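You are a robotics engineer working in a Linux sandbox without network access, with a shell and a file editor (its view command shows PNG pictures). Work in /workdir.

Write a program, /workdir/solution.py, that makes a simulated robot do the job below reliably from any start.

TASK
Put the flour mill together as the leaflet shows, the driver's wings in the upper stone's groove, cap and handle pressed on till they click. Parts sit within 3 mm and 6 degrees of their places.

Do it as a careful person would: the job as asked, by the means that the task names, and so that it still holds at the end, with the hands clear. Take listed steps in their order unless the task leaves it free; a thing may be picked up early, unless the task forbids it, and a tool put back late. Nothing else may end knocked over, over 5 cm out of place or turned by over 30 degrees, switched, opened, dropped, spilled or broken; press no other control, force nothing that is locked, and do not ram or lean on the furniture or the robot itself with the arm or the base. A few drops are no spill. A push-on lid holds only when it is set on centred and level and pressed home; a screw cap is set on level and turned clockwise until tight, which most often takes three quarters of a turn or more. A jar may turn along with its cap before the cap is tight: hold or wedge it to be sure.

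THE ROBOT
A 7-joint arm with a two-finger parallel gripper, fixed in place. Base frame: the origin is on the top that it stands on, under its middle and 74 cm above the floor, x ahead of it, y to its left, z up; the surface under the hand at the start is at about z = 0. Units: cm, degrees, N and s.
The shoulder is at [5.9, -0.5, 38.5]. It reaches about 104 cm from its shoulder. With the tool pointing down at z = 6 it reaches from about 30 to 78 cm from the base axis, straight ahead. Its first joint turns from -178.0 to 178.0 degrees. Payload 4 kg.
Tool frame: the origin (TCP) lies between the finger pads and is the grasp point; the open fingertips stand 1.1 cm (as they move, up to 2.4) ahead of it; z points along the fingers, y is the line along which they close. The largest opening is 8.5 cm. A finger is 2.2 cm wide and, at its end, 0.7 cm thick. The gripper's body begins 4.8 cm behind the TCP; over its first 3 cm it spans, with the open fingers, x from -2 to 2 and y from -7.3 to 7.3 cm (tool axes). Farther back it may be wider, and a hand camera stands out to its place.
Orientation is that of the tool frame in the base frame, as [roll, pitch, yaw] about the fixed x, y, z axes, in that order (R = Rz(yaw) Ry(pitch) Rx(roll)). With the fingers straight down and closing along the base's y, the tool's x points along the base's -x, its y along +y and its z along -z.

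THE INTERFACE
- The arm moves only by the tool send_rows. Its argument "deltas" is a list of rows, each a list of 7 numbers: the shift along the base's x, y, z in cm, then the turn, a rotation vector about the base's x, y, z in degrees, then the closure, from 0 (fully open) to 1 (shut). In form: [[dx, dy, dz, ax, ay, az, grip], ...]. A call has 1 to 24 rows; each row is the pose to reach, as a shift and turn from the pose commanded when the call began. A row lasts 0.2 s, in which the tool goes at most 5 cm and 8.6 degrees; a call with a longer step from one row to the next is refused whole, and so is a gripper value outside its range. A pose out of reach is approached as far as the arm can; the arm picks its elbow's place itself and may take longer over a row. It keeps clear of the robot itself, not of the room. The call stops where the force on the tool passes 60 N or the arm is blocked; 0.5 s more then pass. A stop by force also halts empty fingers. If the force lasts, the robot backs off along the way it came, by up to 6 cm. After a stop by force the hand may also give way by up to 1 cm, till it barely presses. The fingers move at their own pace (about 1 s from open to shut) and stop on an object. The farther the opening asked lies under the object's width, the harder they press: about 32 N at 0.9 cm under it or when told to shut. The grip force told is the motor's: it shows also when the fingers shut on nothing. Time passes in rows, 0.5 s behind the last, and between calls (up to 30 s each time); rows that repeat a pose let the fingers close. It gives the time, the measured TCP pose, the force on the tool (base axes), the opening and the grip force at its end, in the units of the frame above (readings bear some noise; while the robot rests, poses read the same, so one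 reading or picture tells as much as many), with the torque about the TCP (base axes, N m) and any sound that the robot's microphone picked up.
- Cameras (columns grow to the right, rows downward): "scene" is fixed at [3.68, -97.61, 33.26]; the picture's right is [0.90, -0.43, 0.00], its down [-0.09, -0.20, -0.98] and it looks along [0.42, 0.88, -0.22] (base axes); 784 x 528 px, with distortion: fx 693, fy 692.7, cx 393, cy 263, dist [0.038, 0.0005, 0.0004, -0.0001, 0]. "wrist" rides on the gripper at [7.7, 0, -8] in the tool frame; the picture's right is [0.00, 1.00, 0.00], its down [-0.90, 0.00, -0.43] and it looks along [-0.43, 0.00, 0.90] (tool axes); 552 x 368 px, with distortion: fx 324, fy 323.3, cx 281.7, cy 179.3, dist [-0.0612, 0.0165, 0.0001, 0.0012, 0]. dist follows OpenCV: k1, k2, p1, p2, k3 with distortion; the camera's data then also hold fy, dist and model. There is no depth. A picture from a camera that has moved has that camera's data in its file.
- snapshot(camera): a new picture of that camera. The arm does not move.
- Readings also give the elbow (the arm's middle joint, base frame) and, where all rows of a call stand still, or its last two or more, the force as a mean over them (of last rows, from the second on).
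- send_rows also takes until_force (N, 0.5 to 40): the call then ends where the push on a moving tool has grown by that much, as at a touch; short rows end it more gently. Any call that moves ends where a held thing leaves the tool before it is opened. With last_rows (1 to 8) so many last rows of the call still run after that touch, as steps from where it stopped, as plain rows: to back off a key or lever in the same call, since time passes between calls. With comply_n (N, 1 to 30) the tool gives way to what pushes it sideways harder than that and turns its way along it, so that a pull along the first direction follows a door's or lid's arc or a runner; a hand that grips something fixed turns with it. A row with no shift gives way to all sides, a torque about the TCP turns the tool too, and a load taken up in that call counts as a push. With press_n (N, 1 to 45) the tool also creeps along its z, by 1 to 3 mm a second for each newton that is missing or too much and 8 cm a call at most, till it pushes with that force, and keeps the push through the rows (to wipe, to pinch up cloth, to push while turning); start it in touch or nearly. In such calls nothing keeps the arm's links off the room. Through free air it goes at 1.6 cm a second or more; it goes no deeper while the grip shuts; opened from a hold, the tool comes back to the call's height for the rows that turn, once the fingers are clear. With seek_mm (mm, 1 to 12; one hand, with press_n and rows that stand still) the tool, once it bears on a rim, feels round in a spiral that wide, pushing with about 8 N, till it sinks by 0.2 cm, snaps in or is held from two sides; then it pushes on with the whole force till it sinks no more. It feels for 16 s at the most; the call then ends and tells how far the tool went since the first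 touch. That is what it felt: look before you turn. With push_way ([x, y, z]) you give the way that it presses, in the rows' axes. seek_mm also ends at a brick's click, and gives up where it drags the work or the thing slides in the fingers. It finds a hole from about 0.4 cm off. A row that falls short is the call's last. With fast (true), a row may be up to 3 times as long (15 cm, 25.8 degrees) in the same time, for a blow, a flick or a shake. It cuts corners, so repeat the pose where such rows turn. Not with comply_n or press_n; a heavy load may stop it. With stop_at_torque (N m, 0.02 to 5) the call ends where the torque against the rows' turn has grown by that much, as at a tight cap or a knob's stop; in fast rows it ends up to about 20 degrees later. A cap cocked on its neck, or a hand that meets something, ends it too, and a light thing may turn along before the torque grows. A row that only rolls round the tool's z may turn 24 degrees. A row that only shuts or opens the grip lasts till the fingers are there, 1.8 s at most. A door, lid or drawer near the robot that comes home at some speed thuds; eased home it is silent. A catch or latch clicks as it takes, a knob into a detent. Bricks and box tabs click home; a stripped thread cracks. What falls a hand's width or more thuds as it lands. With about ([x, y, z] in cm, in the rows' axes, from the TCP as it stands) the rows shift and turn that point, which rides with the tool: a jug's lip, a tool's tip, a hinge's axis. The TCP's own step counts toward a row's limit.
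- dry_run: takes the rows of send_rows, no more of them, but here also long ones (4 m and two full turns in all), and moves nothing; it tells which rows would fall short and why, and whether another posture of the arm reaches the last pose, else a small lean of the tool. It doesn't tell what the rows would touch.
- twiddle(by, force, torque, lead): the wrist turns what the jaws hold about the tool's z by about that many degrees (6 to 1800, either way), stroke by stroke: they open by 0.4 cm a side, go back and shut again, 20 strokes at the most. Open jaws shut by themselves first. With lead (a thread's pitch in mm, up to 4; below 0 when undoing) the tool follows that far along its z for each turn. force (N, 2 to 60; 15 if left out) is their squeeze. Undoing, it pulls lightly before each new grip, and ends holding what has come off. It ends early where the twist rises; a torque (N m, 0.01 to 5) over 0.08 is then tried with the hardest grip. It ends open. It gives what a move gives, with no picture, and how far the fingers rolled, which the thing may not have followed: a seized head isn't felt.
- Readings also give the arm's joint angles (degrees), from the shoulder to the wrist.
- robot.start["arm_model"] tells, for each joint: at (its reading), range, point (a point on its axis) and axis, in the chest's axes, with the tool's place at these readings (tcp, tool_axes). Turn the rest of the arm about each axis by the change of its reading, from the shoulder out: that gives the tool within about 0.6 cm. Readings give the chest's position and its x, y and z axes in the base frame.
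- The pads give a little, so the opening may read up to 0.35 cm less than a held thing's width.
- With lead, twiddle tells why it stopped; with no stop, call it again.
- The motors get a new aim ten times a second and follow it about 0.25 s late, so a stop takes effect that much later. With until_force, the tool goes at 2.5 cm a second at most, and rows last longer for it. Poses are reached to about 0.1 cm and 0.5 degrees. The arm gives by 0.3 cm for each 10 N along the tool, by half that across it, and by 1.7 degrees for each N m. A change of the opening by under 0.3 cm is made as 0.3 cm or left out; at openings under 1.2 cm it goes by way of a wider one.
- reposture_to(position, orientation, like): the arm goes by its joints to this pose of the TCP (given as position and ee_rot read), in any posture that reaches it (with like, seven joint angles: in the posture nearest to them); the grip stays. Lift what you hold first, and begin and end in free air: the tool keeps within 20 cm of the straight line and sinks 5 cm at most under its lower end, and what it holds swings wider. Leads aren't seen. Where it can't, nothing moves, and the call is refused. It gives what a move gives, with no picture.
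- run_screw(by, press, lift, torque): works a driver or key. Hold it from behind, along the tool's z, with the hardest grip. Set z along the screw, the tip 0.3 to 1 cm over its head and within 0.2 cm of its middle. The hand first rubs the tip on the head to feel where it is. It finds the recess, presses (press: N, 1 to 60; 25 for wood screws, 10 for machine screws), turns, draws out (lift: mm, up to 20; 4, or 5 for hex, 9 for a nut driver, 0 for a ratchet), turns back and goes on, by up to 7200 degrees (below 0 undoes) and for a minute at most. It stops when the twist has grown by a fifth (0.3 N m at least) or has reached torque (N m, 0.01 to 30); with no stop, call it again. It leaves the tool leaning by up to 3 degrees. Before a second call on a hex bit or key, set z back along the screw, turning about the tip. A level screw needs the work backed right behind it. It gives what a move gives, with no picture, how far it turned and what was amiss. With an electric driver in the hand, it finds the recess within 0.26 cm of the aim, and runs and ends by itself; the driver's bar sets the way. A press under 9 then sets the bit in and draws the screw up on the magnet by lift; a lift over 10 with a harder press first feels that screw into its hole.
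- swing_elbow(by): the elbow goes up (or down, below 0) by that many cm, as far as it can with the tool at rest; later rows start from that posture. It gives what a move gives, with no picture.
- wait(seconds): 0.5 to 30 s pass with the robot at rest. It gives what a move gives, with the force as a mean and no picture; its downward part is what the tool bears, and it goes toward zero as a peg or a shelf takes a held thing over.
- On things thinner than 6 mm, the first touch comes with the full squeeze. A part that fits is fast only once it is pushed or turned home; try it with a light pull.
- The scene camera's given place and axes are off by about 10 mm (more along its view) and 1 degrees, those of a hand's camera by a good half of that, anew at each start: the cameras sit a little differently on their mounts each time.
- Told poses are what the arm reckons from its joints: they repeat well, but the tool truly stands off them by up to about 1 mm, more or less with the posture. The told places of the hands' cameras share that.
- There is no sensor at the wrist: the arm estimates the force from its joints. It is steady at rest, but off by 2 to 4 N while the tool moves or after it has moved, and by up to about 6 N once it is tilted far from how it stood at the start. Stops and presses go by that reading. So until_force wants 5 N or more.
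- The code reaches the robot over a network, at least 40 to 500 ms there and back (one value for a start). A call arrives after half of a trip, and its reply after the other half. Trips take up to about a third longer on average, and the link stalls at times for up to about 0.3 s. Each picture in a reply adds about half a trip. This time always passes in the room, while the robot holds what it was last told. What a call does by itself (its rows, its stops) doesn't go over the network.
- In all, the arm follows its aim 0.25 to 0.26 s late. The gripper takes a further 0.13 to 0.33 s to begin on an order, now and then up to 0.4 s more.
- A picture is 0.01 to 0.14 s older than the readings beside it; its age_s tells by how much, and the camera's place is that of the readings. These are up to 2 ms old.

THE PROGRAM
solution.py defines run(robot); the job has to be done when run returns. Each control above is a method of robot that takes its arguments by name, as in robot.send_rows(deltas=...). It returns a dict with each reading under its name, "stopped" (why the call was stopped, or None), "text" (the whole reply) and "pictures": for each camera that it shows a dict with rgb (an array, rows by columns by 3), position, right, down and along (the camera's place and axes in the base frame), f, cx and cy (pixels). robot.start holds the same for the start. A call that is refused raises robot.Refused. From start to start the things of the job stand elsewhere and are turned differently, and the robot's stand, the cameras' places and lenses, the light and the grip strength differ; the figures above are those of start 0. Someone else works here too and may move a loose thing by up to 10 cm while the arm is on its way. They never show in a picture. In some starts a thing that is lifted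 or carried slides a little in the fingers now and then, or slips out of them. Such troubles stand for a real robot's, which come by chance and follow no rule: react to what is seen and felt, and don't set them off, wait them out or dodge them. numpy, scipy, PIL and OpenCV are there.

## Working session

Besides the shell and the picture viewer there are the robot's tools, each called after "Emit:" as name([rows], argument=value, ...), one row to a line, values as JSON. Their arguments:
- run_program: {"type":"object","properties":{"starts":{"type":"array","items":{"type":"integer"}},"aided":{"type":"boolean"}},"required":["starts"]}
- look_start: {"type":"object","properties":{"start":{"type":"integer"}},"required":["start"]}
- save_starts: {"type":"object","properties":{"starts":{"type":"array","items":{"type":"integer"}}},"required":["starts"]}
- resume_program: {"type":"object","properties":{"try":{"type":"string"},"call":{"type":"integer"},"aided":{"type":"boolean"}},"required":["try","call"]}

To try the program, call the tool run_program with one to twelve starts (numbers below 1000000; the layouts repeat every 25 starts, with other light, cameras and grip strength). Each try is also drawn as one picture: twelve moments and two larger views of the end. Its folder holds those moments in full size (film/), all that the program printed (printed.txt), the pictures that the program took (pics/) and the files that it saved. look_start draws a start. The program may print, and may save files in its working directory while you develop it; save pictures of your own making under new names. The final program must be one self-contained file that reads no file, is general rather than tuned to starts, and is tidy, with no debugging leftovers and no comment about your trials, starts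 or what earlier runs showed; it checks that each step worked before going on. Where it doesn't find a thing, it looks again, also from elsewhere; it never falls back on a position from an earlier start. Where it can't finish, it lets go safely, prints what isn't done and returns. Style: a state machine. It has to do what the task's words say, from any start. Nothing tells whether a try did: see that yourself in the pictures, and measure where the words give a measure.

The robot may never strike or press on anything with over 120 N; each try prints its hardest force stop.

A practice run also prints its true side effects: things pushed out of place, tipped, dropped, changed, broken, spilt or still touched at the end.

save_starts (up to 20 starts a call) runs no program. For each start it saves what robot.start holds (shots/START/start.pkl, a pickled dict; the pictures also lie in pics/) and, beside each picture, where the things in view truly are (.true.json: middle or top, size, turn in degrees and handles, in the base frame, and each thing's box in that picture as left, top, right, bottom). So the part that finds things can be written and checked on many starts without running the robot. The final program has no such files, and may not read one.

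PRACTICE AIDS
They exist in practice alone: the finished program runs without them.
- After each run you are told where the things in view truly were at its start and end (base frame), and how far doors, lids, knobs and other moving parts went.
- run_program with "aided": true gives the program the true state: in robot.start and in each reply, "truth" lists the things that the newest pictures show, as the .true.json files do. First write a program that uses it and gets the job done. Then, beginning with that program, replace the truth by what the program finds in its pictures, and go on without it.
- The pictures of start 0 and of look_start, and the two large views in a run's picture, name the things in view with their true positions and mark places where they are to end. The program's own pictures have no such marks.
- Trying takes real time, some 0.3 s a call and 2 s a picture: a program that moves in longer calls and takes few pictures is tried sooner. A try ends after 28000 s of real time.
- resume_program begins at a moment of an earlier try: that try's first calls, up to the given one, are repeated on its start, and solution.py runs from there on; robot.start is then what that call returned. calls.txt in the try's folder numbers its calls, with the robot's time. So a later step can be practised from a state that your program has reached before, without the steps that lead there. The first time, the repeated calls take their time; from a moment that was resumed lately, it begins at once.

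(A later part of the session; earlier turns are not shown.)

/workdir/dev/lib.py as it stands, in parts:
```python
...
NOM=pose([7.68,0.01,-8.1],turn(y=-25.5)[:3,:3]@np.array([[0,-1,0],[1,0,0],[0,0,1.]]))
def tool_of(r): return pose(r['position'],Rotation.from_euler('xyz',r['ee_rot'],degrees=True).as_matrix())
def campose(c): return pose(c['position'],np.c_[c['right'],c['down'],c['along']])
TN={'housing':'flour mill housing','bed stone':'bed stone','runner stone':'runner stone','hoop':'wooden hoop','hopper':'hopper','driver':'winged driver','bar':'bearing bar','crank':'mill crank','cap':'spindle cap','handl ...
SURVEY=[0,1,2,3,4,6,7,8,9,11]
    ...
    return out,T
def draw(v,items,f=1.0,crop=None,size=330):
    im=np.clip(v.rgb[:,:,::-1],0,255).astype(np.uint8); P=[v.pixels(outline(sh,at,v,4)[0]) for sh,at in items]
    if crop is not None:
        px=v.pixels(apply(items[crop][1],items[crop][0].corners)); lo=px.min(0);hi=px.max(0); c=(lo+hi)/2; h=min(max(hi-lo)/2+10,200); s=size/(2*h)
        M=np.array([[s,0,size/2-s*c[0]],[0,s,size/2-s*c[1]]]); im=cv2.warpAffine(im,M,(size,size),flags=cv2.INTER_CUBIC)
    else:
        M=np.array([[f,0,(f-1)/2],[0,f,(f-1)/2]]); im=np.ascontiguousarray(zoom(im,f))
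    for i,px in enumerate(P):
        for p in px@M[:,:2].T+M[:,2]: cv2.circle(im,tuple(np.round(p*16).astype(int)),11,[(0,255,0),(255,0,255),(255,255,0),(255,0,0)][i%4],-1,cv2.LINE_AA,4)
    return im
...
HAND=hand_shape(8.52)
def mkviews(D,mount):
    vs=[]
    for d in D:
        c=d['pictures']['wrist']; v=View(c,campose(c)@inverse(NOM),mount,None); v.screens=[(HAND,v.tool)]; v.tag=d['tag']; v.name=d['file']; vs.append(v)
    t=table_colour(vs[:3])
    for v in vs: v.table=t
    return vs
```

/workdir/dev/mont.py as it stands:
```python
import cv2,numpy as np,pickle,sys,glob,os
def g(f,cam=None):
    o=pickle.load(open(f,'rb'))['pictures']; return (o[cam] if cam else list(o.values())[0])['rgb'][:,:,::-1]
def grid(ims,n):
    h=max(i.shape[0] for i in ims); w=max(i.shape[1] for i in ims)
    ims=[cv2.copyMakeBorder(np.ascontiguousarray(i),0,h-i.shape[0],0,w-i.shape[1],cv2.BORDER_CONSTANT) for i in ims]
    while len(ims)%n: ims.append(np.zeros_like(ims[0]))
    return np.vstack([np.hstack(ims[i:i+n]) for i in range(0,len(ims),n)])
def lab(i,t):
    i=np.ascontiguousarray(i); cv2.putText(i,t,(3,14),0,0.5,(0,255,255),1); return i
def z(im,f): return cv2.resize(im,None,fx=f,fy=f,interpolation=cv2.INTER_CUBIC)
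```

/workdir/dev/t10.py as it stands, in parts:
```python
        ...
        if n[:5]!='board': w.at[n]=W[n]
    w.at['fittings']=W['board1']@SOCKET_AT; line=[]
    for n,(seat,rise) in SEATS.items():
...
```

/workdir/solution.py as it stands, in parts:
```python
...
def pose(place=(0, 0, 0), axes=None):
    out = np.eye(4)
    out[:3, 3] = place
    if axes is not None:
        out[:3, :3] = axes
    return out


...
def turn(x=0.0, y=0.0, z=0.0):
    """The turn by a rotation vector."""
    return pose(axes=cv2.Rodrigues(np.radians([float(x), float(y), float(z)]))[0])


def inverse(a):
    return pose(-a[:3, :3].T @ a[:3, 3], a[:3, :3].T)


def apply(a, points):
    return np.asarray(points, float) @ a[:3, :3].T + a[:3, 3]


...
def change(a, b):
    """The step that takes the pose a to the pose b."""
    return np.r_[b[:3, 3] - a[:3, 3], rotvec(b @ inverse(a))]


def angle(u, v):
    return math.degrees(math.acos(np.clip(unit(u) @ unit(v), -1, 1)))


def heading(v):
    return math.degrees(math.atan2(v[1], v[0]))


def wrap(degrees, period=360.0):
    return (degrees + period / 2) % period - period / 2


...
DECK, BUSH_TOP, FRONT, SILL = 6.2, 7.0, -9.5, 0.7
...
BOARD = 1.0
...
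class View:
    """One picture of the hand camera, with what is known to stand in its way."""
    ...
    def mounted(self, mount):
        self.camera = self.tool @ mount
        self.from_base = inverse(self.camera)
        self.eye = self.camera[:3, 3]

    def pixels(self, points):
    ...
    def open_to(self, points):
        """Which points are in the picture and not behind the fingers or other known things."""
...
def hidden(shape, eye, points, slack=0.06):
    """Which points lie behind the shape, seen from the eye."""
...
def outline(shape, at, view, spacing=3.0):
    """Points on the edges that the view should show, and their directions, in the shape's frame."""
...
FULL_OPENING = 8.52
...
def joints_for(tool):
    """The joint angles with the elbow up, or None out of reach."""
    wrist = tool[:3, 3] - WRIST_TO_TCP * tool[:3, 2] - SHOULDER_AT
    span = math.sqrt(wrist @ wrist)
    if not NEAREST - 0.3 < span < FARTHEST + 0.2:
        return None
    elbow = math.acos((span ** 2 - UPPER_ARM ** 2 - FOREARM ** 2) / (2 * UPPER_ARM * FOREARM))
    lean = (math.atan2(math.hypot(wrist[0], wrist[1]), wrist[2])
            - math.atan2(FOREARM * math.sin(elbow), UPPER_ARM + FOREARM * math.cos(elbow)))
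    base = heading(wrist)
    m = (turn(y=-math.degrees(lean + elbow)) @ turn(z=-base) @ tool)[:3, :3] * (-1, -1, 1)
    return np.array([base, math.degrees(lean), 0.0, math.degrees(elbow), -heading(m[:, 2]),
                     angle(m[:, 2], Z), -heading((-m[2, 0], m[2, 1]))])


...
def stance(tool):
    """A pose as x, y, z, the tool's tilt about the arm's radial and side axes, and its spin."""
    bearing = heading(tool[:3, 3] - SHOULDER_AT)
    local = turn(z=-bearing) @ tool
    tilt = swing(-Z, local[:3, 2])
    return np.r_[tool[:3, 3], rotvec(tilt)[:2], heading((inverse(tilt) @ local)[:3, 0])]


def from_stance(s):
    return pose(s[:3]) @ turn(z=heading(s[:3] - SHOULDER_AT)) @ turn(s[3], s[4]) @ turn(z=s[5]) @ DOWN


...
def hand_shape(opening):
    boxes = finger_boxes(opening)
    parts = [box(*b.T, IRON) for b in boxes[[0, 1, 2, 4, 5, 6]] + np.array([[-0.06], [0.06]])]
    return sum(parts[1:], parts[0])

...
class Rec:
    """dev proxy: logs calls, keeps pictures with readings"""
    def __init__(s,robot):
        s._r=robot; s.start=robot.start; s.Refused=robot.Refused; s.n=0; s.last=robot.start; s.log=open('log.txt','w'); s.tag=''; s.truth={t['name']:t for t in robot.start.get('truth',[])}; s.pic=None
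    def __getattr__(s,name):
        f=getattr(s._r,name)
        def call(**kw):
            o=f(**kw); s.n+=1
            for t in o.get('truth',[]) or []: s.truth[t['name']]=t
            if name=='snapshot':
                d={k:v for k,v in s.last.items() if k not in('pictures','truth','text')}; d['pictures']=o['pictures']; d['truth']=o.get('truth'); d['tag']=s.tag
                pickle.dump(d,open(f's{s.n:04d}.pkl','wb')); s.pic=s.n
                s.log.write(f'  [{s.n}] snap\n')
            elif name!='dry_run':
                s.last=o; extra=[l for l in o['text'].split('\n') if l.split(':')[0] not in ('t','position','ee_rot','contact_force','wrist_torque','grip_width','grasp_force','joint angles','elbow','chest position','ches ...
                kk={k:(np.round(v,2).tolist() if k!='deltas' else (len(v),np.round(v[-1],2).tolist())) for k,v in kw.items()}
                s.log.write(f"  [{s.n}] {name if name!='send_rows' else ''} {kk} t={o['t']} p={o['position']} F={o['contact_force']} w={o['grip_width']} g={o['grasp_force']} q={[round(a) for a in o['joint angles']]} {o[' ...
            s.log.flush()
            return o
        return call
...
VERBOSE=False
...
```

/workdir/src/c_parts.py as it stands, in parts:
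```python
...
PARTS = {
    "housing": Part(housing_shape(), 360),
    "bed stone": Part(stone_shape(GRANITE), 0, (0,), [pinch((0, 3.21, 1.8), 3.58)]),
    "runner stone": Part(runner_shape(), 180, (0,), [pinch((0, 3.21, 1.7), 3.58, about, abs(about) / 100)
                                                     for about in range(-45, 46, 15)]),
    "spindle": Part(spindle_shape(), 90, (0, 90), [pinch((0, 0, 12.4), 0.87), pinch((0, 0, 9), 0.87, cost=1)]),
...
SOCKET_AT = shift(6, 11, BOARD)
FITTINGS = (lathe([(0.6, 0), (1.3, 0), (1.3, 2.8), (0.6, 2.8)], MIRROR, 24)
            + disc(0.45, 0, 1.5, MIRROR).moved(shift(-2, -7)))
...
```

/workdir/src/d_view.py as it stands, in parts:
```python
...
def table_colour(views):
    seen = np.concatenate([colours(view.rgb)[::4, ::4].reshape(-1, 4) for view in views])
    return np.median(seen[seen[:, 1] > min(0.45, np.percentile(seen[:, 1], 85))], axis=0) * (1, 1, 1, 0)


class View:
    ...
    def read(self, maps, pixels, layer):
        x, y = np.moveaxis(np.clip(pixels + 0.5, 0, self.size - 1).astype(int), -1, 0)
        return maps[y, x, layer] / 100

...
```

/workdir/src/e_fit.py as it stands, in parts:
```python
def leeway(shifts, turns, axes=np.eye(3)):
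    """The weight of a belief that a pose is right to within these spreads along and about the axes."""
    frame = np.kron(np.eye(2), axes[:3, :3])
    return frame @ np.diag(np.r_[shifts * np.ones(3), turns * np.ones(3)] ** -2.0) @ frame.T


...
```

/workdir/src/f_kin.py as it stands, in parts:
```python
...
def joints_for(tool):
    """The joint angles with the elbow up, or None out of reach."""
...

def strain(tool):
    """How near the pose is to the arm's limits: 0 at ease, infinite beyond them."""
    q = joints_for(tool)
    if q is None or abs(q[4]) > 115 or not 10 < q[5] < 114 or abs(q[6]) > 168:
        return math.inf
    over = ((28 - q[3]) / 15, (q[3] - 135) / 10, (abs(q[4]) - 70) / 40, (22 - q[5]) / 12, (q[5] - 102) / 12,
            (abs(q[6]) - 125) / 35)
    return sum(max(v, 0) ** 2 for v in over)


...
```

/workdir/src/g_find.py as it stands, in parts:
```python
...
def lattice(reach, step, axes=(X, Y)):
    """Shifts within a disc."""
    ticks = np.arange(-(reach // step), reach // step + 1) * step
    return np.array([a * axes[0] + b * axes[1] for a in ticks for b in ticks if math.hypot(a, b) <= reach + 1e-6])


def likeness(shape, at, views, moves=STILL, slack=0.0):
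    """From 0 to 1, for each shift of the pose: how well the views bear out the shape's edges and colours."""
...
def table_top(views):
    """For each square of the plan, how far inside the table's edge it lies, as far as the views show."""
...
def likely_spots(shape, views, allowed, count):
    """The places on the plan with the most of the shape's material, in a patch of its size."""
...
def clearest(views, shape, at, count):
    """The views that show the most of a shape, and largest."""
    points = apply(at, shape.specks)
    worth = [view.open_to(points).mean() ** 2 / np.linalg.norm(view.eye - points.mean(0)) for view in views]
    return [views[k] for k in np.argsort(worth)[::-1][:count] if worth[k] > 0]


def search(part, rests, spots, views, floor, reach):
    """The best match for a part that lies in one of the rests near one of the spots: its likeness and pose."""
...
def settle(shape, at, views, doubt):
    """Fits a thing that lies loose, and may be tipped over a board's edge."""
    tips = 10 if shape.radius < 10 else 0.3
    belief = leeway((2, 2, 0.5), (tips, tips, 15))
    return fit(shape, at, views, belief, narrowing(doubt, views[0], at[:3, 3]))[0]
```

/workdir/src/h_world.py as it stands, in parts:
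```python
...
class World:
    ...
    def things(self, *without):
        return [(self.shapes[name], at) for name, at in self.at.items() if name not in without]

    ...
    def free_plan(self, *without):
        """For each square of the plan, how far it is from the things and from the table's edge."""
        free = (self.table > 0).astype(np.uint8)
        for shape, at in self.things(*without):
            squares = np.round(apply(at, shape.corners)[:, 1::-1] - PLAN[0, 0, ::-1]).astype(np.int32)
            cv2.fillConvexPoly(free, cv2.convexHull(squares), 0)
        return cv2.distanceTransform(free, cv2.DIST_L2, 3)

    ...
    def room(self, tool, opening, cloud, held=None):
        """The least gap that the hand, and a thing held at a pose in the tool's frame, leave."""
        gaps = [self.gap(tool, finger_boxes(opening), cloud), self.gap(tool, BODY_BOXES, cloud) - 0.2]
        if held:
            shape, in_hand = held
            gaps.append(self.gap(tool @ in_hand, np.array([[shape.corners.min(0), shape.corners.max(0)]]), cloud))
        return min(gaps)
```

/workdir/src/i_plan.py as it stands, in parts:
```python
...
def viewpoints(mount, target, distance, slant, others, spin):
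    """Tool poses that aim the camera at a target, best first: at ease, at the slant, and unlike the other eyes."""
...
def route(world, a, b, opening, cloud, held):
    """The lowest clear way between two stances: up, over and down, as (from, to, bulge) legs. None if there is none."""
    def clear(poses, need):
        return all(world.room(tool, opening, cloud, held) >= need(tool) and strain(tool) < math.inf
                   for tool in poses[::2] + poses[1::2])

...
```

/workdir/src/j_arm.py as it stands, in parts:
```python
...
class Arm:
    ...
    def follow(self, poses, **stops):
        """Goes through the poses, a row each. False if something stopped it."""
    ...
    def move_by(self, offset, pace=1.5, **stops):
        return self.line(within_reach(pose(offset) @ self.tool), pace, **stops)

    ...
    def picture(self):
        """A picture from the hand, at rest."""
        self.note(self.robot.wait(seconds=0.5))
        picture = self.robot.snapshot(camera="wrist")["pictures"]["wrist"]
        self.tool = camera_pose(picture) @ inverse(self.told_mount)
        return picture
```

```bash
cd /workdir && cat > src/k_eyes.py <<'E'


# ----------------------------------------------------------------------------
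# Moving about and looking
# ----------------------------------------------------------------------------

FOUND = 0.36


class Setback(Exception):
    """A step did not go as planned."""


class Scout:
    """Takes the hand from place to place, and keeps the world up to date with what its camera sees."""

    def __init__(self, robot):
        self.arm = Arm(robot)
        self.world = World()
        self.mount = self.arm.told_mount
        self.table = np.zeros(4)
        self.held = None
        self.in_hand = None

    def load(self):
        return (PARTS[self.held].shape, self.in_hand) if self.held else None

    def go(self, goal, pace=4.5):
        """Goes through free air to a pose."""
        cloud = self.world.cloud(self.held)
        legs = route(self.world, self.arm.stance(), stance(goal), round(self.arm.opening, 1), cloud, self.load())
        if legs is None:
            raise Setback("no clear way")
        dbg("go", stance(goal), "over", legs[0][1][2], len(legs))  #dbg
        for a, b, bulge in legs:
            if np.abs(b - a).max() > 0.02 and not self.arm.follow(leg(a, b, bulge, pace)):
                raise Setback("stopped on the way")

    def snap(self):
        view = View(self.arm.picture(), self.arm.tool, self.mount, self.table)
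        view.hand = (hand_shape(self.arm.opening), self.arm.tool)
        view.screens = [view.hand]
        return view

    def screened(self, views, *without):
        for view in views:
            view.screens = [view.hand] + self.world.things(self.held, *without)
            if self.held and self.held not in without:
                view.screens.append((PARTS[self.held].shape, view.tool @ self.in_hand))
        return views

    def look(self, target, distance, slant, count, name=None, eyes=()):
        """Pictures of a place from several sides; if a part is named, with little in front of it."""
        views, eyes, cloud = [], list(eyes), self.world.cloud()
        specks = apply(self.world.at[name], self.world.shapes[name].specks) if name else np.array([target])
        for _ in range(count):
            choices = []
            for cost, tool in viewpoints(self.mount, np.asarray(target), distance, slant, eyes, self.arm.stance()[5]):
                if len(choices) == 25:
                    break
                if self.world.room(tool, FULL_OPENING, cloud) > 2.0:
                    eye, covered = (tool @ self.mount)[:3, 3], np.zeros(len(specks), bool)
                    for shape, at in self.world.things(name):
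                        covered |= hidden(shape, apply(inverse(at), eye), apply(inverse(at), specks))
                    choices.append((cost + 5 * covered.mean(), tool))
            if not choices:
                return views + (self.look(target, distance + 6, slant, count - len(views), name, eyes)
                                if distance < 70 else [])
            self.go(min(choices, key=lambda choice: choice[0])[1])
            views.append(self.snap())
            eyes.append(views[-1].eye)
        return views

    def seek(self, name, views, near=None, within=0.0):
        """Searches the views for a thing, anywhere on the table or near a place. Gives its likeness and pose."""
        part, world = PARTS[name], self.world
        large = part.shape.radius > 10
        allowed = world.free_plan(name) > (1.0 if name != "leaflet" else 0.0)
        if name == "board":
            allowed &= world.floor(PLAN.reshape(-1, 2)).reshape(allowed.shape) == 0
        if near is not None:
            allowed &= np.linalg.norm(PLAN - near[:2], axis=2) < within
        spots = likely_spots(part.shape, self.screened(views, name), allowed, 3 if large else 4)
        floor = (lambda points: np.zeros(len(points))) if large else world.floor
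        score, at = search(part, part.rests, spots, views, floor, max(3.0, 0.45 * part.shape.radius))
        dbg("seek", name, score, err(name, at))  #dbg
        return score, at

    def survey(self):
        """Finds the furniture of the job, learns how the camera sits, and notes where the parts are."""
        world = self.world
        self.arm.open_to(FULL_OPENING)
        self.arm.move_by((0, 0, 8), 4)
        views = []
        for bearing, radius, out in ((45, 42, -10), (35, 54, -28), (0, 54, -28), (-35, 54, -28), (-45, 42, -10),
                                     (0, 40, -5)):
            self.go(from_stance([bearing, radius, 47, 0, out, 0]))
            views.append(self.snap())
        self.table = table_colour(views)
        for view in views:
            view.table = self.table
        world.table = table_top(views)
        for name in ("leaflet", "housing"):
            score, at = self.seek(name, views)
            if score > FOUND - 0.08:
                world.at[name] = at
        if "housing" not in world.at:
            raise Setback("the housing is not to be seen")
        world.unseen_below = 17.5 if "leaflet" in world.at else 27.0
        views += self.calibrate(views)
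        while len(world.boards) < 2:
            score, at = self.seek("board", views)
            if score < FOUND - 0.08:
                break
            world.boards.append(at)
        for board in world.boards:
            eyes = []
            for x, y in ((-7, -7), (7, -7), (7, 7), (-7, 7)):
                views += self.look(apply(board, (x, y, BOARD)), 40, 18, 1, eyes=eyes[-1:])
                eyes.append(views[-1].eye)
        world.table = table_top(self.screened(views))
        for k, board in enumerate(world.boards):
            world.boards[k] = settle(world.shapes["board"], board, views, 0.5)
        if "leaflet" in world.at:
            world.at["leaflet"] = self.seek("leaflet", views)[1]
        self.find_socket(views)
        for name in ("hopper", "bed stone", "runner stone", "bar", "driver", "cap", "hoop", "drawer", "crank", "spring",
                     "handle"):
            score, at = self.seek(name, views)
            if score > FOUND:
                world.at[name] = at
        world.unseen_below = 0.0

    def calibrate(self, older):
        """Learns the camera's true place on the hand from close views of the housing, from all round."""
        world, part = self.world, PARTS["housing"]
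        views, centre = [], apply(world.at["housing"], (0, -1.25, DECK))
        for distance, slant in ((30, 5), (25, 30), (23, 20), (28, 35), (22, 15), (25, 30), (34, 25)):
            views += self.look(centre, distance, slant, 1, eyes=[view.eye for view in views])
        _, at = search(part, part.rests, [centre[:2]], self.screened(views, "housing"), world.floor, 2.5)
        self.mount, (world.at["housing"],) = calibrate([(part.shape, at)], views, self.mount,
                                                       np.geomspace(10, 1, 20))
        for view in older + views:
            view.mounted(self.mount)
        dbg("mount", change(self.arm.told_mount, self.mount), likeness(part.shape, world.at["housing"], views), err("housing", world.at["housing"]))  #dbg
        return views

    def find_socket(self, views):
        """Finds the corner of a board at which the spindle stands in its socket."""
        shape, moves, guesses = PARTS["spindle"].shape + FITTINGS, lattice(1.5, 0.3), []
        for board, yaw in product(self.world.boards, (0, 90, 180, 270)):
            at = board @ turn(z=yaw) @ SOCKET_AT
            near = clearest(self.screened(views, "spindle", "fittings"), shape, at, 5)
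            scores = likeness(shape, at, near, moves, 0.2)
            guesses.append((scores.max(), pose(moves[scores.argmax()]) @ at))
        score, at = max(guesses, key=lambda guess: guess[0], default=(0, None))
        dbg("socket", np.array([g[0] for g in guesses]), err("spindle", at))  #dbg
        if score > 0.25:
            self.world.at.update(fittings=at, spindle=at)

    def measure(self, name):
        """Looks closely at a loose part where it is thought to be. False if it is not there."""
        part, world = PARTS[name], self.world
        centre = apply(world.at[name], part.shape.middle)
        if name == "spindle" and world.at[name][2, 2] > 0.9:
            views = self.screened(self.look(centre + 3 * Z, 22, 45, 3, name), name)
            at = max((fit(part.shape, world.at[name] @ turn(z=yaw), views, leeway((0.15, 0.15, 0.1), (2, 2, 20)),
                          about=np.zeros(3))[0] for yaw in (0, 22, 45, 67)),
                     key=lambda at: likeness(part.shape, at, views)[0])
            score = likeness(part.shape, at, views)[0]
        else:
            views = self.screened(self.look(centre, 16 + 1.2 * part.shape.radius, 28, 3, name), name)
            score, at = search(part, part.rests, [centre[:2]], views, world.floor, 1.5)
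            if at is not None:
                at = settle(part.shape, at, views, 0.1)
        dbg("measure", name, score, err(name, at)); show(f"measure {name}", views, part.shape, at)  #dbg
        if score > FOUND:
            world.at[name] = at
        return score > FOUND
E
cat > dev/rec.py <<'E'

import pickle, time, os
TN={'housing':'flour mill housing','bed stone':'bed stone','runner stone':'runner stone','hoop':'wooden hoop','hopper':'hopper','driver':'winged driver','bar':'bearing bar','crank':'mill crank','cap':'spindle cap','handle':'crank handle','spring':'short spring','spindle':'spindle','drawer':'flour drawer','leaflet':'flour mill leaflet','board1':'hopper board','board2':'millstone board'}
class Rec:
    """dev proxy: logs calls, keeps pictures with readings"""
    def __init__(s,robot,n=0):
        s._r=robot; s.start=robot.start; s.Refused=robot.Refused; s.n=n; s.last=robot.start; s.log=open('log.txt','w'); s.tag=''; s.truth={t['name']:t for t in robot.start.get('truth',None) or []}; s.pic=None
    def __getattr__(s,name):
        f=getattr(s._r,name)
        def call(**kw):
            o=f(**kw); s.n+=1
            for t in o.get('truth',[]) or []: s.truth[t['name']]=t
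            if name=='snapshot':
                d={k:v for k,v in s.last.items() if k not in('pictures','truth','text')}; d['pictures']=o['pictures']; d['truth']=o.get('truth'); d['tag']=s.tag
                pickle.dump(d,open(f's{s.n:04d}.pkl','wb')); s.pic=s.n
                s.log.write(f'  [{s.n}] snap\n')
            elif name!='dry_run':
                s.last=o; extra=[l for l in o['text'].split('\n') if l.split(':')[0] not in ('t','position','ee_rot','contact_force','wrist_torque','grip_width','grasp_force','joint angles','elbow','chest position','chest axes',"joints allow a turn about the tool's z of")]
                kk=' '.join(f"{k}={np.round(v,2).tolist()}" if k!='deltas' else f"{len(v)}x{np.round(v[-1],2).tolist()}".replace(' ','') for k,v in kw.items())
                s.log.write(f"  [{s.n}] {name if name!='send_rows' else ''} {kk} p={o['position']} F={o['contact_force']} w={o['grip_width']} q={[round(a) for a in o['joint angles']]} {o['stopped'] or ''} {extra or ''}\n".replace(', ',','))
            s.log.flush()
            return o
        return call
REC=[None]; VERBOSE=False
np.set_printoptions(precision=2,suppress=True,linewidth=200)
def dbg(*a):
    t=' '.join(str(np.round(x,2)) if isinstance(x,(np.ndarray,float,np.floating)) else str(x) for x in a)
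    if REC[0]: REC[0].log.write(t+'\n'); REC[0].log.flush()
    elif VERBOSE: print(t)
def err(n,at):
    if at is None: return 'none'
    c=apply(at,PARTS[n].shape.middle); s=f"at {c.round(2)} yaw {heading(at[:3,0]):.1f} tilt {angle(at[:3,2],Z):.1f}"
    T=REC[0].truth if REC[0] else {}
    ts=[T[TN[k]] for k in ([n] if n!='board' else ['board1','board2']) if TN[k] in T]
    if ts:
        t=min(ts,key=lambda t:np.linalg.norm(c-t['centre'])); d=c-t['centre']; p=PARTS[n].period
        if n=='board': d[2]=0
        s+=f" ERR {d.round(2)} y{wrap(heading(at[:3,0])-t['yaw'],p) if p else 0:.1f} t{angle(at[:3,2],Z)-t['tilt']:.0f}"+(' ***' if np.linalg.norm(d)>0.6 else '')
    return s
def draw(v,items,f=1.0,crop=None,size=330):
    im=np.clip(v.rgb[:,:,::-1],0,255).astype(np.uint8); P=[v.pixels(outline(sh,at,v,4)[0]) for sh,at in items]
    if crop is not None:
        px=np.clip(v.pixels(apply(items[crop][1],items[crop][0].corners)),0,v.size); lo=px.min(0);hi=px.max(0); c=(lo+hi)/2; h=min(max(hi-lo)/2+20,260); s=size/(2*h)
        M=np.array([[s,0,size/2-s*c[0]],[0,s,size/2-s*c[1]]]); im=cv2.warpAffine(im,M,(size,size),flags=cv2.INTER_CUBIC)
    else:
        M=np.array([[f,0,(f-1)/2],[0,f,(f-1)/2]]); im=np.ascontiguousarray(cv2.resize(im,None,fx=f,fy=f,interpolation=cv2.INTER_CUBIC))
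    for i,px in enumerate(P):
        for p in px@M[:,:2].T+M[:,2]: cv2.circle(im,tuple(np.round(p*16).astype(int)),11,[(0,255,0),(255,0,255),(255,255,0),(255,0,0)][i%4],-1,cv2.LINE_AA,4)
    return im
def show(tag,views,shape,at,more=()):
    if not REC[0] or at is None: return
    for k,v in enumerate(views):
        im=draw(v,[(shape,at),*more],crop=0,size=400); cv2.putText(im,f'{REC[0].n} {tag}',(3,14),0,0.5,(0,255,255),1); cv2.imwrite(f'o{REC[0].n:04d}_{tag.replace(" ","_")}_{k}.jpg',im)
E
python - <<'E'
s=open('/workdir/dev/lib.py').read()
a=s.index('def draw('); b=s.index('SHAPES=')
s=s[:a]+s[b:]
s=s.replace("v.screens=[(HAND,v.tool)];","v.hand=(hand_shape(d['grip_width']),v.tool); v.screens=[v.hand];")
open('/workdir/dev/lib.py','w').write(s)
E
cat > dev/ex4.py <<'E'

def run(robot):
    r=REC[0]=Rec(robot); s=Scout(r); t=time.time()
    s.survey(); dbg('survey time',time.time()-t)
    pickle.dump((r.n,s.mount,s.table,s.world.at,s.world.boards,s.world.table,s.arm.told_mount),open('state.pkl','wb'))
    for n in ('bed stone','spindle','driver','cap'):
        if n in s.world.at: s.measure(n)
E
cat src/[a-k]_*.py dev/rec.py dev/ex4.py > solution.py && python -c "exec(open('solution.py').read())"
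```

```text
(no output)
```

Emit:
run_program(starts=[0,3], aided=true)

```text
start 0: the program crashed; ended at 242 s after 85 calls; force stops 0; side effects: none; picture: runs/010_start0/film.png
truly, at the start (base frame, cm): flour mill housing middle [51.8, -12.3, 3.5], turned 39.0 degrees; bed stone middle [39.0, -34.7, 2.1], turned 135.0 degrees; runner stone middle [29.1, -43.5, 2.1], turned 49.0 degrees; wooden hoop middle [15.0, -24.5, 3.4], turned -156.0 degrees; flour drawer middle [31.4, -20.1, 2.9], turned 120.0 degrees; spindle middle [67.5, 19.4, 8.8], turned 45.0 degrees; winged driver middle [70.4, -5.1, 2.2], turned -32.0 degrees; short spring middle [83.7, 9.4, 2.6], turned 114.0 degrees; hopper middle [60.8, 7.8, 3.3], turned 45.0 degrees; bearing bar middle [77.5, -1.9, 1.5], turned -76.0 degrees; mill crank middle [77.8, 9.9, 2.5], turned 45.0 degrees; crank handle middle [87.8, 3.3, 2.1], turned -103.0 degrees; spindle cap middle [74.8, 14.7, 2.0], turned 37.0 degrees; flour mill leaflet middle [34.4, 11.0, 13.3], turned 45.0 degrees; hopper board middle [71.1, 7.4, 1.9], turned 45.0 degrees
truly, at the end (base frame, cm): flour mill housing middle [51.8, -12.3, 3.5], turned 39.0 degrees; bed stone middle [39.0, -34.7, 2.1], turned 135.0 degrees; runner stone middle [29.1, -43.5, 2.1], turned 49.0 degrees; wooden hoop middle [15.0, -24.5, 3.4], turned -156.0 degrees; flour drawer middle [31.4, -20.1, 2.9], turned 120.0 degrees; spindle middle [67.5, 19.4, 8.8], turned 45.0 degrees; winged driver middle [70.4, -5.1, 2.2], turned -32.0 degrees; short spring middle [83.7, 9.4, 2.6], turned 114.0 degrees; hopper middle [60.8, 7.8, 3.3], turned 45.0 degrees; bearing bar middle [77.5, -1.9, 1.5], turned -76.0 degrees; mill crank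 middle [77.8, 9.9, 2.5], turned 45.0 degrees; crank handle middle [87.8, 3.3, 2.1], turned -103.0 degrees; millstone board middle [31.3, -33.0, 0.5], turned 43.0 degrees; flour mill leaflet middle [34.4, 11.0, 13.3], turned 45.0 degrees
Traceback (most recent call last):
  File "solution.py", line 1339, in run
    if n in s.world.at: s.measure(n)
                        ~~~~~~~~~^^^
  File "solution.py", line 1272, in measure
    views = self.screened(self.look(centre, 16 + 1.2 * part.shape.radius, 28, 3, name), name)
                          ~~~~~~~~~^^^^^^^^^^^^^^^^^^^^^^^^^^^^^^^^^^^^^^^^^^^^^^^^^^^
  File "solution.py", line 1169, in look
    self.go(min(choices, key=lambda choice: choice[0])[1])
    ~~~~~~~^^^^^^^^^^^^^^^^^^^^^^^^^^^^^^^^^^^^^^^^^^^^^^^
  File "solution.py", line 1133, in go
    raise Setback("no clear way")
<run_path>.Setback: no clear way

start 3: the program crashed; ended at 2 s after 2 calls; force stops 0; side effects: none; picture: runs/010_start3/film.png
truly, at the start (base frame, cm): flour mill housing middle [55.7, 6.2, 3.5], turned 135.0 degrees; bed stone middle [76.5, -4.1, 2.1], turned 145.0 degrees; runner stone middle [87.5, -21.1, 2.1], turned -93.0 degrees; wooden hoop middle [67.3, -29.5, 3.7], turned -44.0 degrees; flour drawer middle [61.9, -10.7, 2.9], turned -55.0 degrees; spindle middle [23.4, 17.4, 8.8], turned 138.0 degrees; winged driver middle [46.2, 17.1, 2.2], turned 162.0 degrees; short spring middle [38.1, 29.2, 2.6], turned -97.0 degrees; hopper middle [35.4, 11.3, 3.3], turned 138.0 degrees; bearing bar middle [42.5, 25.1, 1.9], turned 50.0 degrees; mill crank middle [32.3, 28.1, 2.5], turned 138.0 degrees; crank handle middle [26.0, 26.6, 2.2], turned -160.0 degrees; spindle cap middle [43.0, 36.5, 1.4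], turned 73.0 degrees; flour mill leaflet middle [33.1, -17.4, 13.3], turned 136.0 degrees; hopper board middle [35.2, 21.6, 1.9], turned 138.0 degrees; millstone board middle [72.5, -15.9, 0.5], turned 135.0 degrees
truly, at the end (base frame, cm): flour mill housing middle [55.7, 6.2, 3.5], turned 135.0 degrees; bed stone middle [76.5, -4.1, 2.1], turned 145.0 degrees; runner stone middle [87.5, -21.1, 2.1], turned -93.0 degrees; wooden hoop middle [67.3, -29.5, 3.7], turned -44.0 degrees; flour drawer middle [61.9, -10.7, 2.9], turned -55.0 degrees; spindle middle [23.4, 17.4, 8.8], turned 138.0 degrees; winged driver middle [46.2, 17.1, 2.2], turned 162.0 degrees; short spring middle [38.1, 29.2, 2.6], turned -97.0 degrees; hopper middle [35.4, 11.3, 3.3], turned 138.0 degrees; bearing bar middle [42.5, 25.1, 1.9], turned 50.0 degrees; mill crank middle [32.3, 28.1, 2.5], turned 138.0 degrees; crank handle middle [26.0, 26.6, 2.2], turned -160.0 degrees; spindle cap middle [43.0, 36.5, 1.4], turned 73.0 degrees
Traceback (most recent call last):
  File "solution.py", line 1336, in run
    s.survey(); dbg('survey time',time.time()-t)
    ~~~~~~~~^^
  File "solution.py", line 1197, in survey
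    self.go(from_stance([bearing, radius, 47, 0, out, 0]))
    ~~~~~~~^^^^^^^^^^^^^^^^^^^^^^^^^^^^^^^^^^^^^^^^^^^^^^^
  File "solution.py", line 1133, in go
    raise Setback("no clear way")
<run_path>.Setback: no clear way
```

```bash
cd /workdir && cat runs/010_start3/log.txt; grep -v '^  \[' runs/010_start0/log.txt | cut -c1-170; tail -12 runs/010_start0/log.txt | cut -c1-220
```

```text
  [1]  3x[0.0,0.0,0.0,0.0,0.0,0.0,0.0] p=[54.19,4.37,34.65] F=[0.0,0.1,0.0] w=8.51 q=[-25,36,-54,82,30,76,150]  ['mean force: [-0.03,0.09,-0.07]']
  [2]  2x[0.0,0.0,8.0,0.0,0.0,0.0,0.0] p=[54.19,4.36,42.71] F=[-1.4,-0.1,0.2] w=8.51 q=[-24,33,-55,71,27,88,154]  
go [ 45.  42.  47.  -0. -10.  -0.] over 47.0 1
go [ 35.  54.  47.   0. -28.  -0.] over 47.0 1
go [  0.  54.  47.   0. -28.   0.] over 47.0 1
go [-35.  54.  47.  -0. -28.   0.] over 47.0 1
go [-45.  42.  47.   0. -10.   0.] over 47.0 1
go [ 0. 40. 47.  0. -5.  0.] over 47.0 1
seek leaflet 0.68 at [34.44 11.09 14.  ] yaw 44.7 tilt 0.6 ERR [0.04 0.09 0.7 ] y-0.3 t1 ***
seek housing 0.55 at [ 52.22 -12.17   4.15] yaw 39.4 tilt 0.1 ERR [0.42 0.13 0.65] y0.4 t0 ***
go [-14.71  47.9   26.56  -0.01 -15.    -0.04] over 26.56 1
go [-12.07  45.66  21.35   0.     0.   132.31] over 21.35 1
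go [ -24.93   45.14   23.46   14.76    2.65 -124.83] over 23.46 1
go [-22.25  55.55  21.32  12.92  16.83 -37.51] over 21.32 1
go [ -8.64  52.27  23.17 -14.91   1.6    8.88] over 23.17 1
go [ -17.49   45.7    21.35    0.      0.   -132.26] over 21.35 1
go [  2.01  42.25  25.76 -18.69 -10.04  88.24] over 25.76 1
mount [-0.71  0.18  0.79 -0.03  0.32 -0.02] [0.63] at [ 51.76 -12.3    3.53] yaw 39.1 tilt 0.0 ERR [-0.04  0.    0.03] y0.1 t0
seek board 0.49 at [ 31.26 -33.07   0.4 ] yaw 42.9 tilt 0.2 ERR [-0.04 -0.07  0.  ] y-0.1 t0
seek board 0.49 at [71.13  7.54  0.41] yaw 45.0 tilt 0.1 ERR [0.03 0.14 0.  ] y-0.0 t0
go [-48.44  50.42  29.8    0.     0.    78.53] over 29.8 1
go [-34.06  41.83  29.83   0.     0.   125.49] over 29.83 1
go [-58.2   36.22  29.84   0.     0.   -73.93] over 29.84 1
go [ -78.79   30.11   29.8     0.      0.   -121.04] over 29.8 1
go [ -10.38   61.01   29.81    0.      0.   -111.7 ] over 29.81 1
go [ 11.29  74.96  30.64  -1.45 -14.93  39.44] over 30.64 1
go [ 21.54  60.57  29.83   0.     0.   128.45] over 29.83 1
go [  1.51  63.39  29.82   0.     0.   -38.74] over 29.82 1
seek leaflet 0.73 at [34.51 10.93 13.4 ] yaw 44.6 tilt 0.4 ERR [ 0.11 -0.07  0.1 ] y-0.4 t0
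socket [0.11 0.08 0.1  0.13 0.37 0.13 0.1  0.15] at [67.58 19.53  8.69] yaw 45.0 tilt 0.1 ERR [ 0.08  0.13 -0.11] y0.0 t0
seek hopper 0.62 at [60.79  7.84  3.41] yaw 1.2 tilt 0.1 ERR [-0.01  0.04  0.11] y0.0 t0
seek bed stone 0.66 at [ 38.99 -34.67   2.09] yaw -1.5 tilt 0.7 ERR [-0.01  0.03 -0.01] y0.0 t1
seek runner stone 0.62 at [ 29.06 -43.46   2.03] yaw 49.1 tilt 0.7 ERR [-0.04  0.04 -0.07] y0.1 t1
seek bar 0.64 at [77.5  -1.92  1.44] yaw 104.0 tilt 5.4 ERR [ 0.   -0.02 -0.06] y0.0 t0
seek driver 0.61 at [70.44 -5.02  2.24] yaw 148.2 tilt 0.3 ERR [0.04 0.08 0.04] y0.2 t0
seek cap 0.81 at [74.81 14.79  2.01] yaw 1.0 tilt 2.5 ERR [0.01 0.09 0.01] y0.0 t3
seek hoop 0.6 at [ 14.67 -24.3    3.03] yaw 2.8 tilt 7.8 ERR [-0.33  0.2  -0.37] y0.0 t1
seek drawer 0.56 at [ 31.34 -20.05   2.88] yaw 120.7 tilt 0.3 ERR [-0.06  0.05 -0.02] y0.7 t0
seek crank 0.55 at [77.28 10.35  1.2 ] yaw 45.5 tilt 148.4 ERR [-0.52  0.45 -1.3 ] y0.5 t148 ***
seek spring 0.54 at [83.72  9.48  2.53] yaw 0.9 tilt 3.0 ERR [ 0.02  0.08 -0.07] y0.0 t3
seek handle 0.66 at [87.9   3.3   2.04] yaw -135.1 tilt 81.1 ERR [ 0.1  -0.   -0.06] y0.0 t0
survey time 165.16
go [-48.21  49.75  14.85   0.     0.   -43.21] over 14.85 1
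go [-43.98  46.51  14.85   0.     0.   117.56] over 14.85 1
seek spring 0.54 at [83.72  9.48  2.53] yaw 0.9 tilt 3.0 ERR [ 0.02  0.08 -0.07] y0.0 t3
seek handle 0.66 at [87.9   3.3   2.04] yaw -135.1 tilt 81.1 ERR [ 0.1  -0.   -0.06] y0.0 t0
survey time 165.16
go [-48.21  49.75  14.85   0.     0.   -43.21] over 14.85 1
  [79]  21x[-30.15,-38.92,-14.99,-0.33,0.11,-54.76,0.0] p=[39.15,-37.21,14.8] F=[0.6,-0.1,-0.8] w=8.52 q=[-40,44,13,95,-14,43,-32]  
  [80] wait seconds=0.5 p=[39.2,-37.2,14.82] F=[0.6,-0.1,-0.8] w=8.52 q=[-40,44,13,95,-14,43,-32]  ['mean force: [0.62,-0.14,-0.79]']
  [81] snap
go [-43.98  46.51  14.85   0.     0.   117.56] over 14.85 1
  [82]  24x[0.26,3.4,0.0,-0.18,-0.33,115.85,0.0] p=[39.43,-33.84,14.82] F=[0.7,-0.9,-1.0] w=8.52 q=[-58,43,-18,99,19,41,53]  
  [83]  14x[0.03,1.43,0.0,-0.08,-0.03,49.45,0.0] p=[39.48,-32.37,14.82] F=[1.0,0.0,-1.4] w=8.52 q=[-64,45,-31,101,32,43,90]  
  [84] wait seconds=0.5 p=[39.49,-32.37,14.82] F=[1.0,0.0,-1.4] w=8.52 q=[-64,45,-31,101,32,43,90]  ['mean force: [1.05,0.01,-1.39]']
  [85] snap
```

```bash
cd /workdir && python - <<'E'
s=open('src/f_kin.py').read()
s=s.replace('''def strain(tool):
    """How near the pose is to the arm's limits: 0 at ease, infinite beyond them."""
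    q = joints_for(tool)
    if q is None or abs(q[4]) > 115 or not 10 < q[5] < 114 or abs(q[6]) > 168:
        return math.inf
''','''def passable(tool):
    q = joints_for(tool)
    return q is not None and abs(q[4]) < 125 and 5 < q[5] < 118


def strain(tool):
    """How near the pose is to the arm's limits: 0 at ease, infinite beyond them."""
    q = joints_for(tool)
    if q is None or abs(q[4]) > 115 or not 10 < q[5] < 114 or abs(q[6]) > 168:
        return math.inf
''')
open('src/f_kin.py','w').write(s)
s=open('src/i_plan.py').read()
s=s.replace('''        return all(world.room(tool, opening, cloud, held) >= need(tool) and strain(tool) < math.inf
                   for tool in poses[::2] + poses[1::2])''','''        return all(passable(tool) and world.room(tool, opening, cloud, held) >= need(tool)
                   for tool in poses[::4] + poses[2::4] + poses[1::2])''')
open('src/i_plan.py','w').write(s)
E
cat > dev/t11.py <<'E'
from lib import *
n,mount,table,at,boards,tab,told=pickle.load(open('../runs/010_start0/state.pkl','rb'))
w=World(); w.at=at; w.boards=boards; w.table=tab; w.unseen_below=0
c=apply(at['bed stone'],PARTS['bed stone'].shape.middle)
a=np.array([-43.98,46.51,14.85,0,0,117.56]); eyes=[(from_stance(s)@mount)[:3,3] for s in (a,[-48.21,49.75,14.85,0,0,-43.21])]
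cloud=w.cloud()
for cost,tool in viewpoints(mount,c,16+1.2*PARTS['bed stone'].shape.radius,28,eyes,117)[:4]:
    t=time.time(); r=route(w,a,stance(tool),8.5,cloud,None); print(cost,stance(tool),w.room(tool,8.5,cloud),r and [(l[1][2],l[2]) for l in r],time.time()-t)
E
cd dev && python t11.py
```

```text
2.0370907938463887 [-56.5   43.61  11.37  46.93  -6.89 145.08] 2.8 [(np.float64(11.370005454892414), 0.0)] 0.028151988983154297
2.4411551847742565 [-55.86  41.53  10.73  49.31 -22.21 114.44] 2.8 [(np.float64(10.731243158154847), 0.0)] 0.022815465927124023
2.4598813868892004 [-52.87  43.08  13.03  31.49 -11.54 141.45] 2.8 [(np.float64(13.029910448404305), 0.0)] 0.02106165885925293
2.6031320763623245 [-41.51  53.19  13.12 -13.66  16.23  25.09] 2.8 [(np.float64(13.117380332022389), 0.0)] 0.034775495529174805
```

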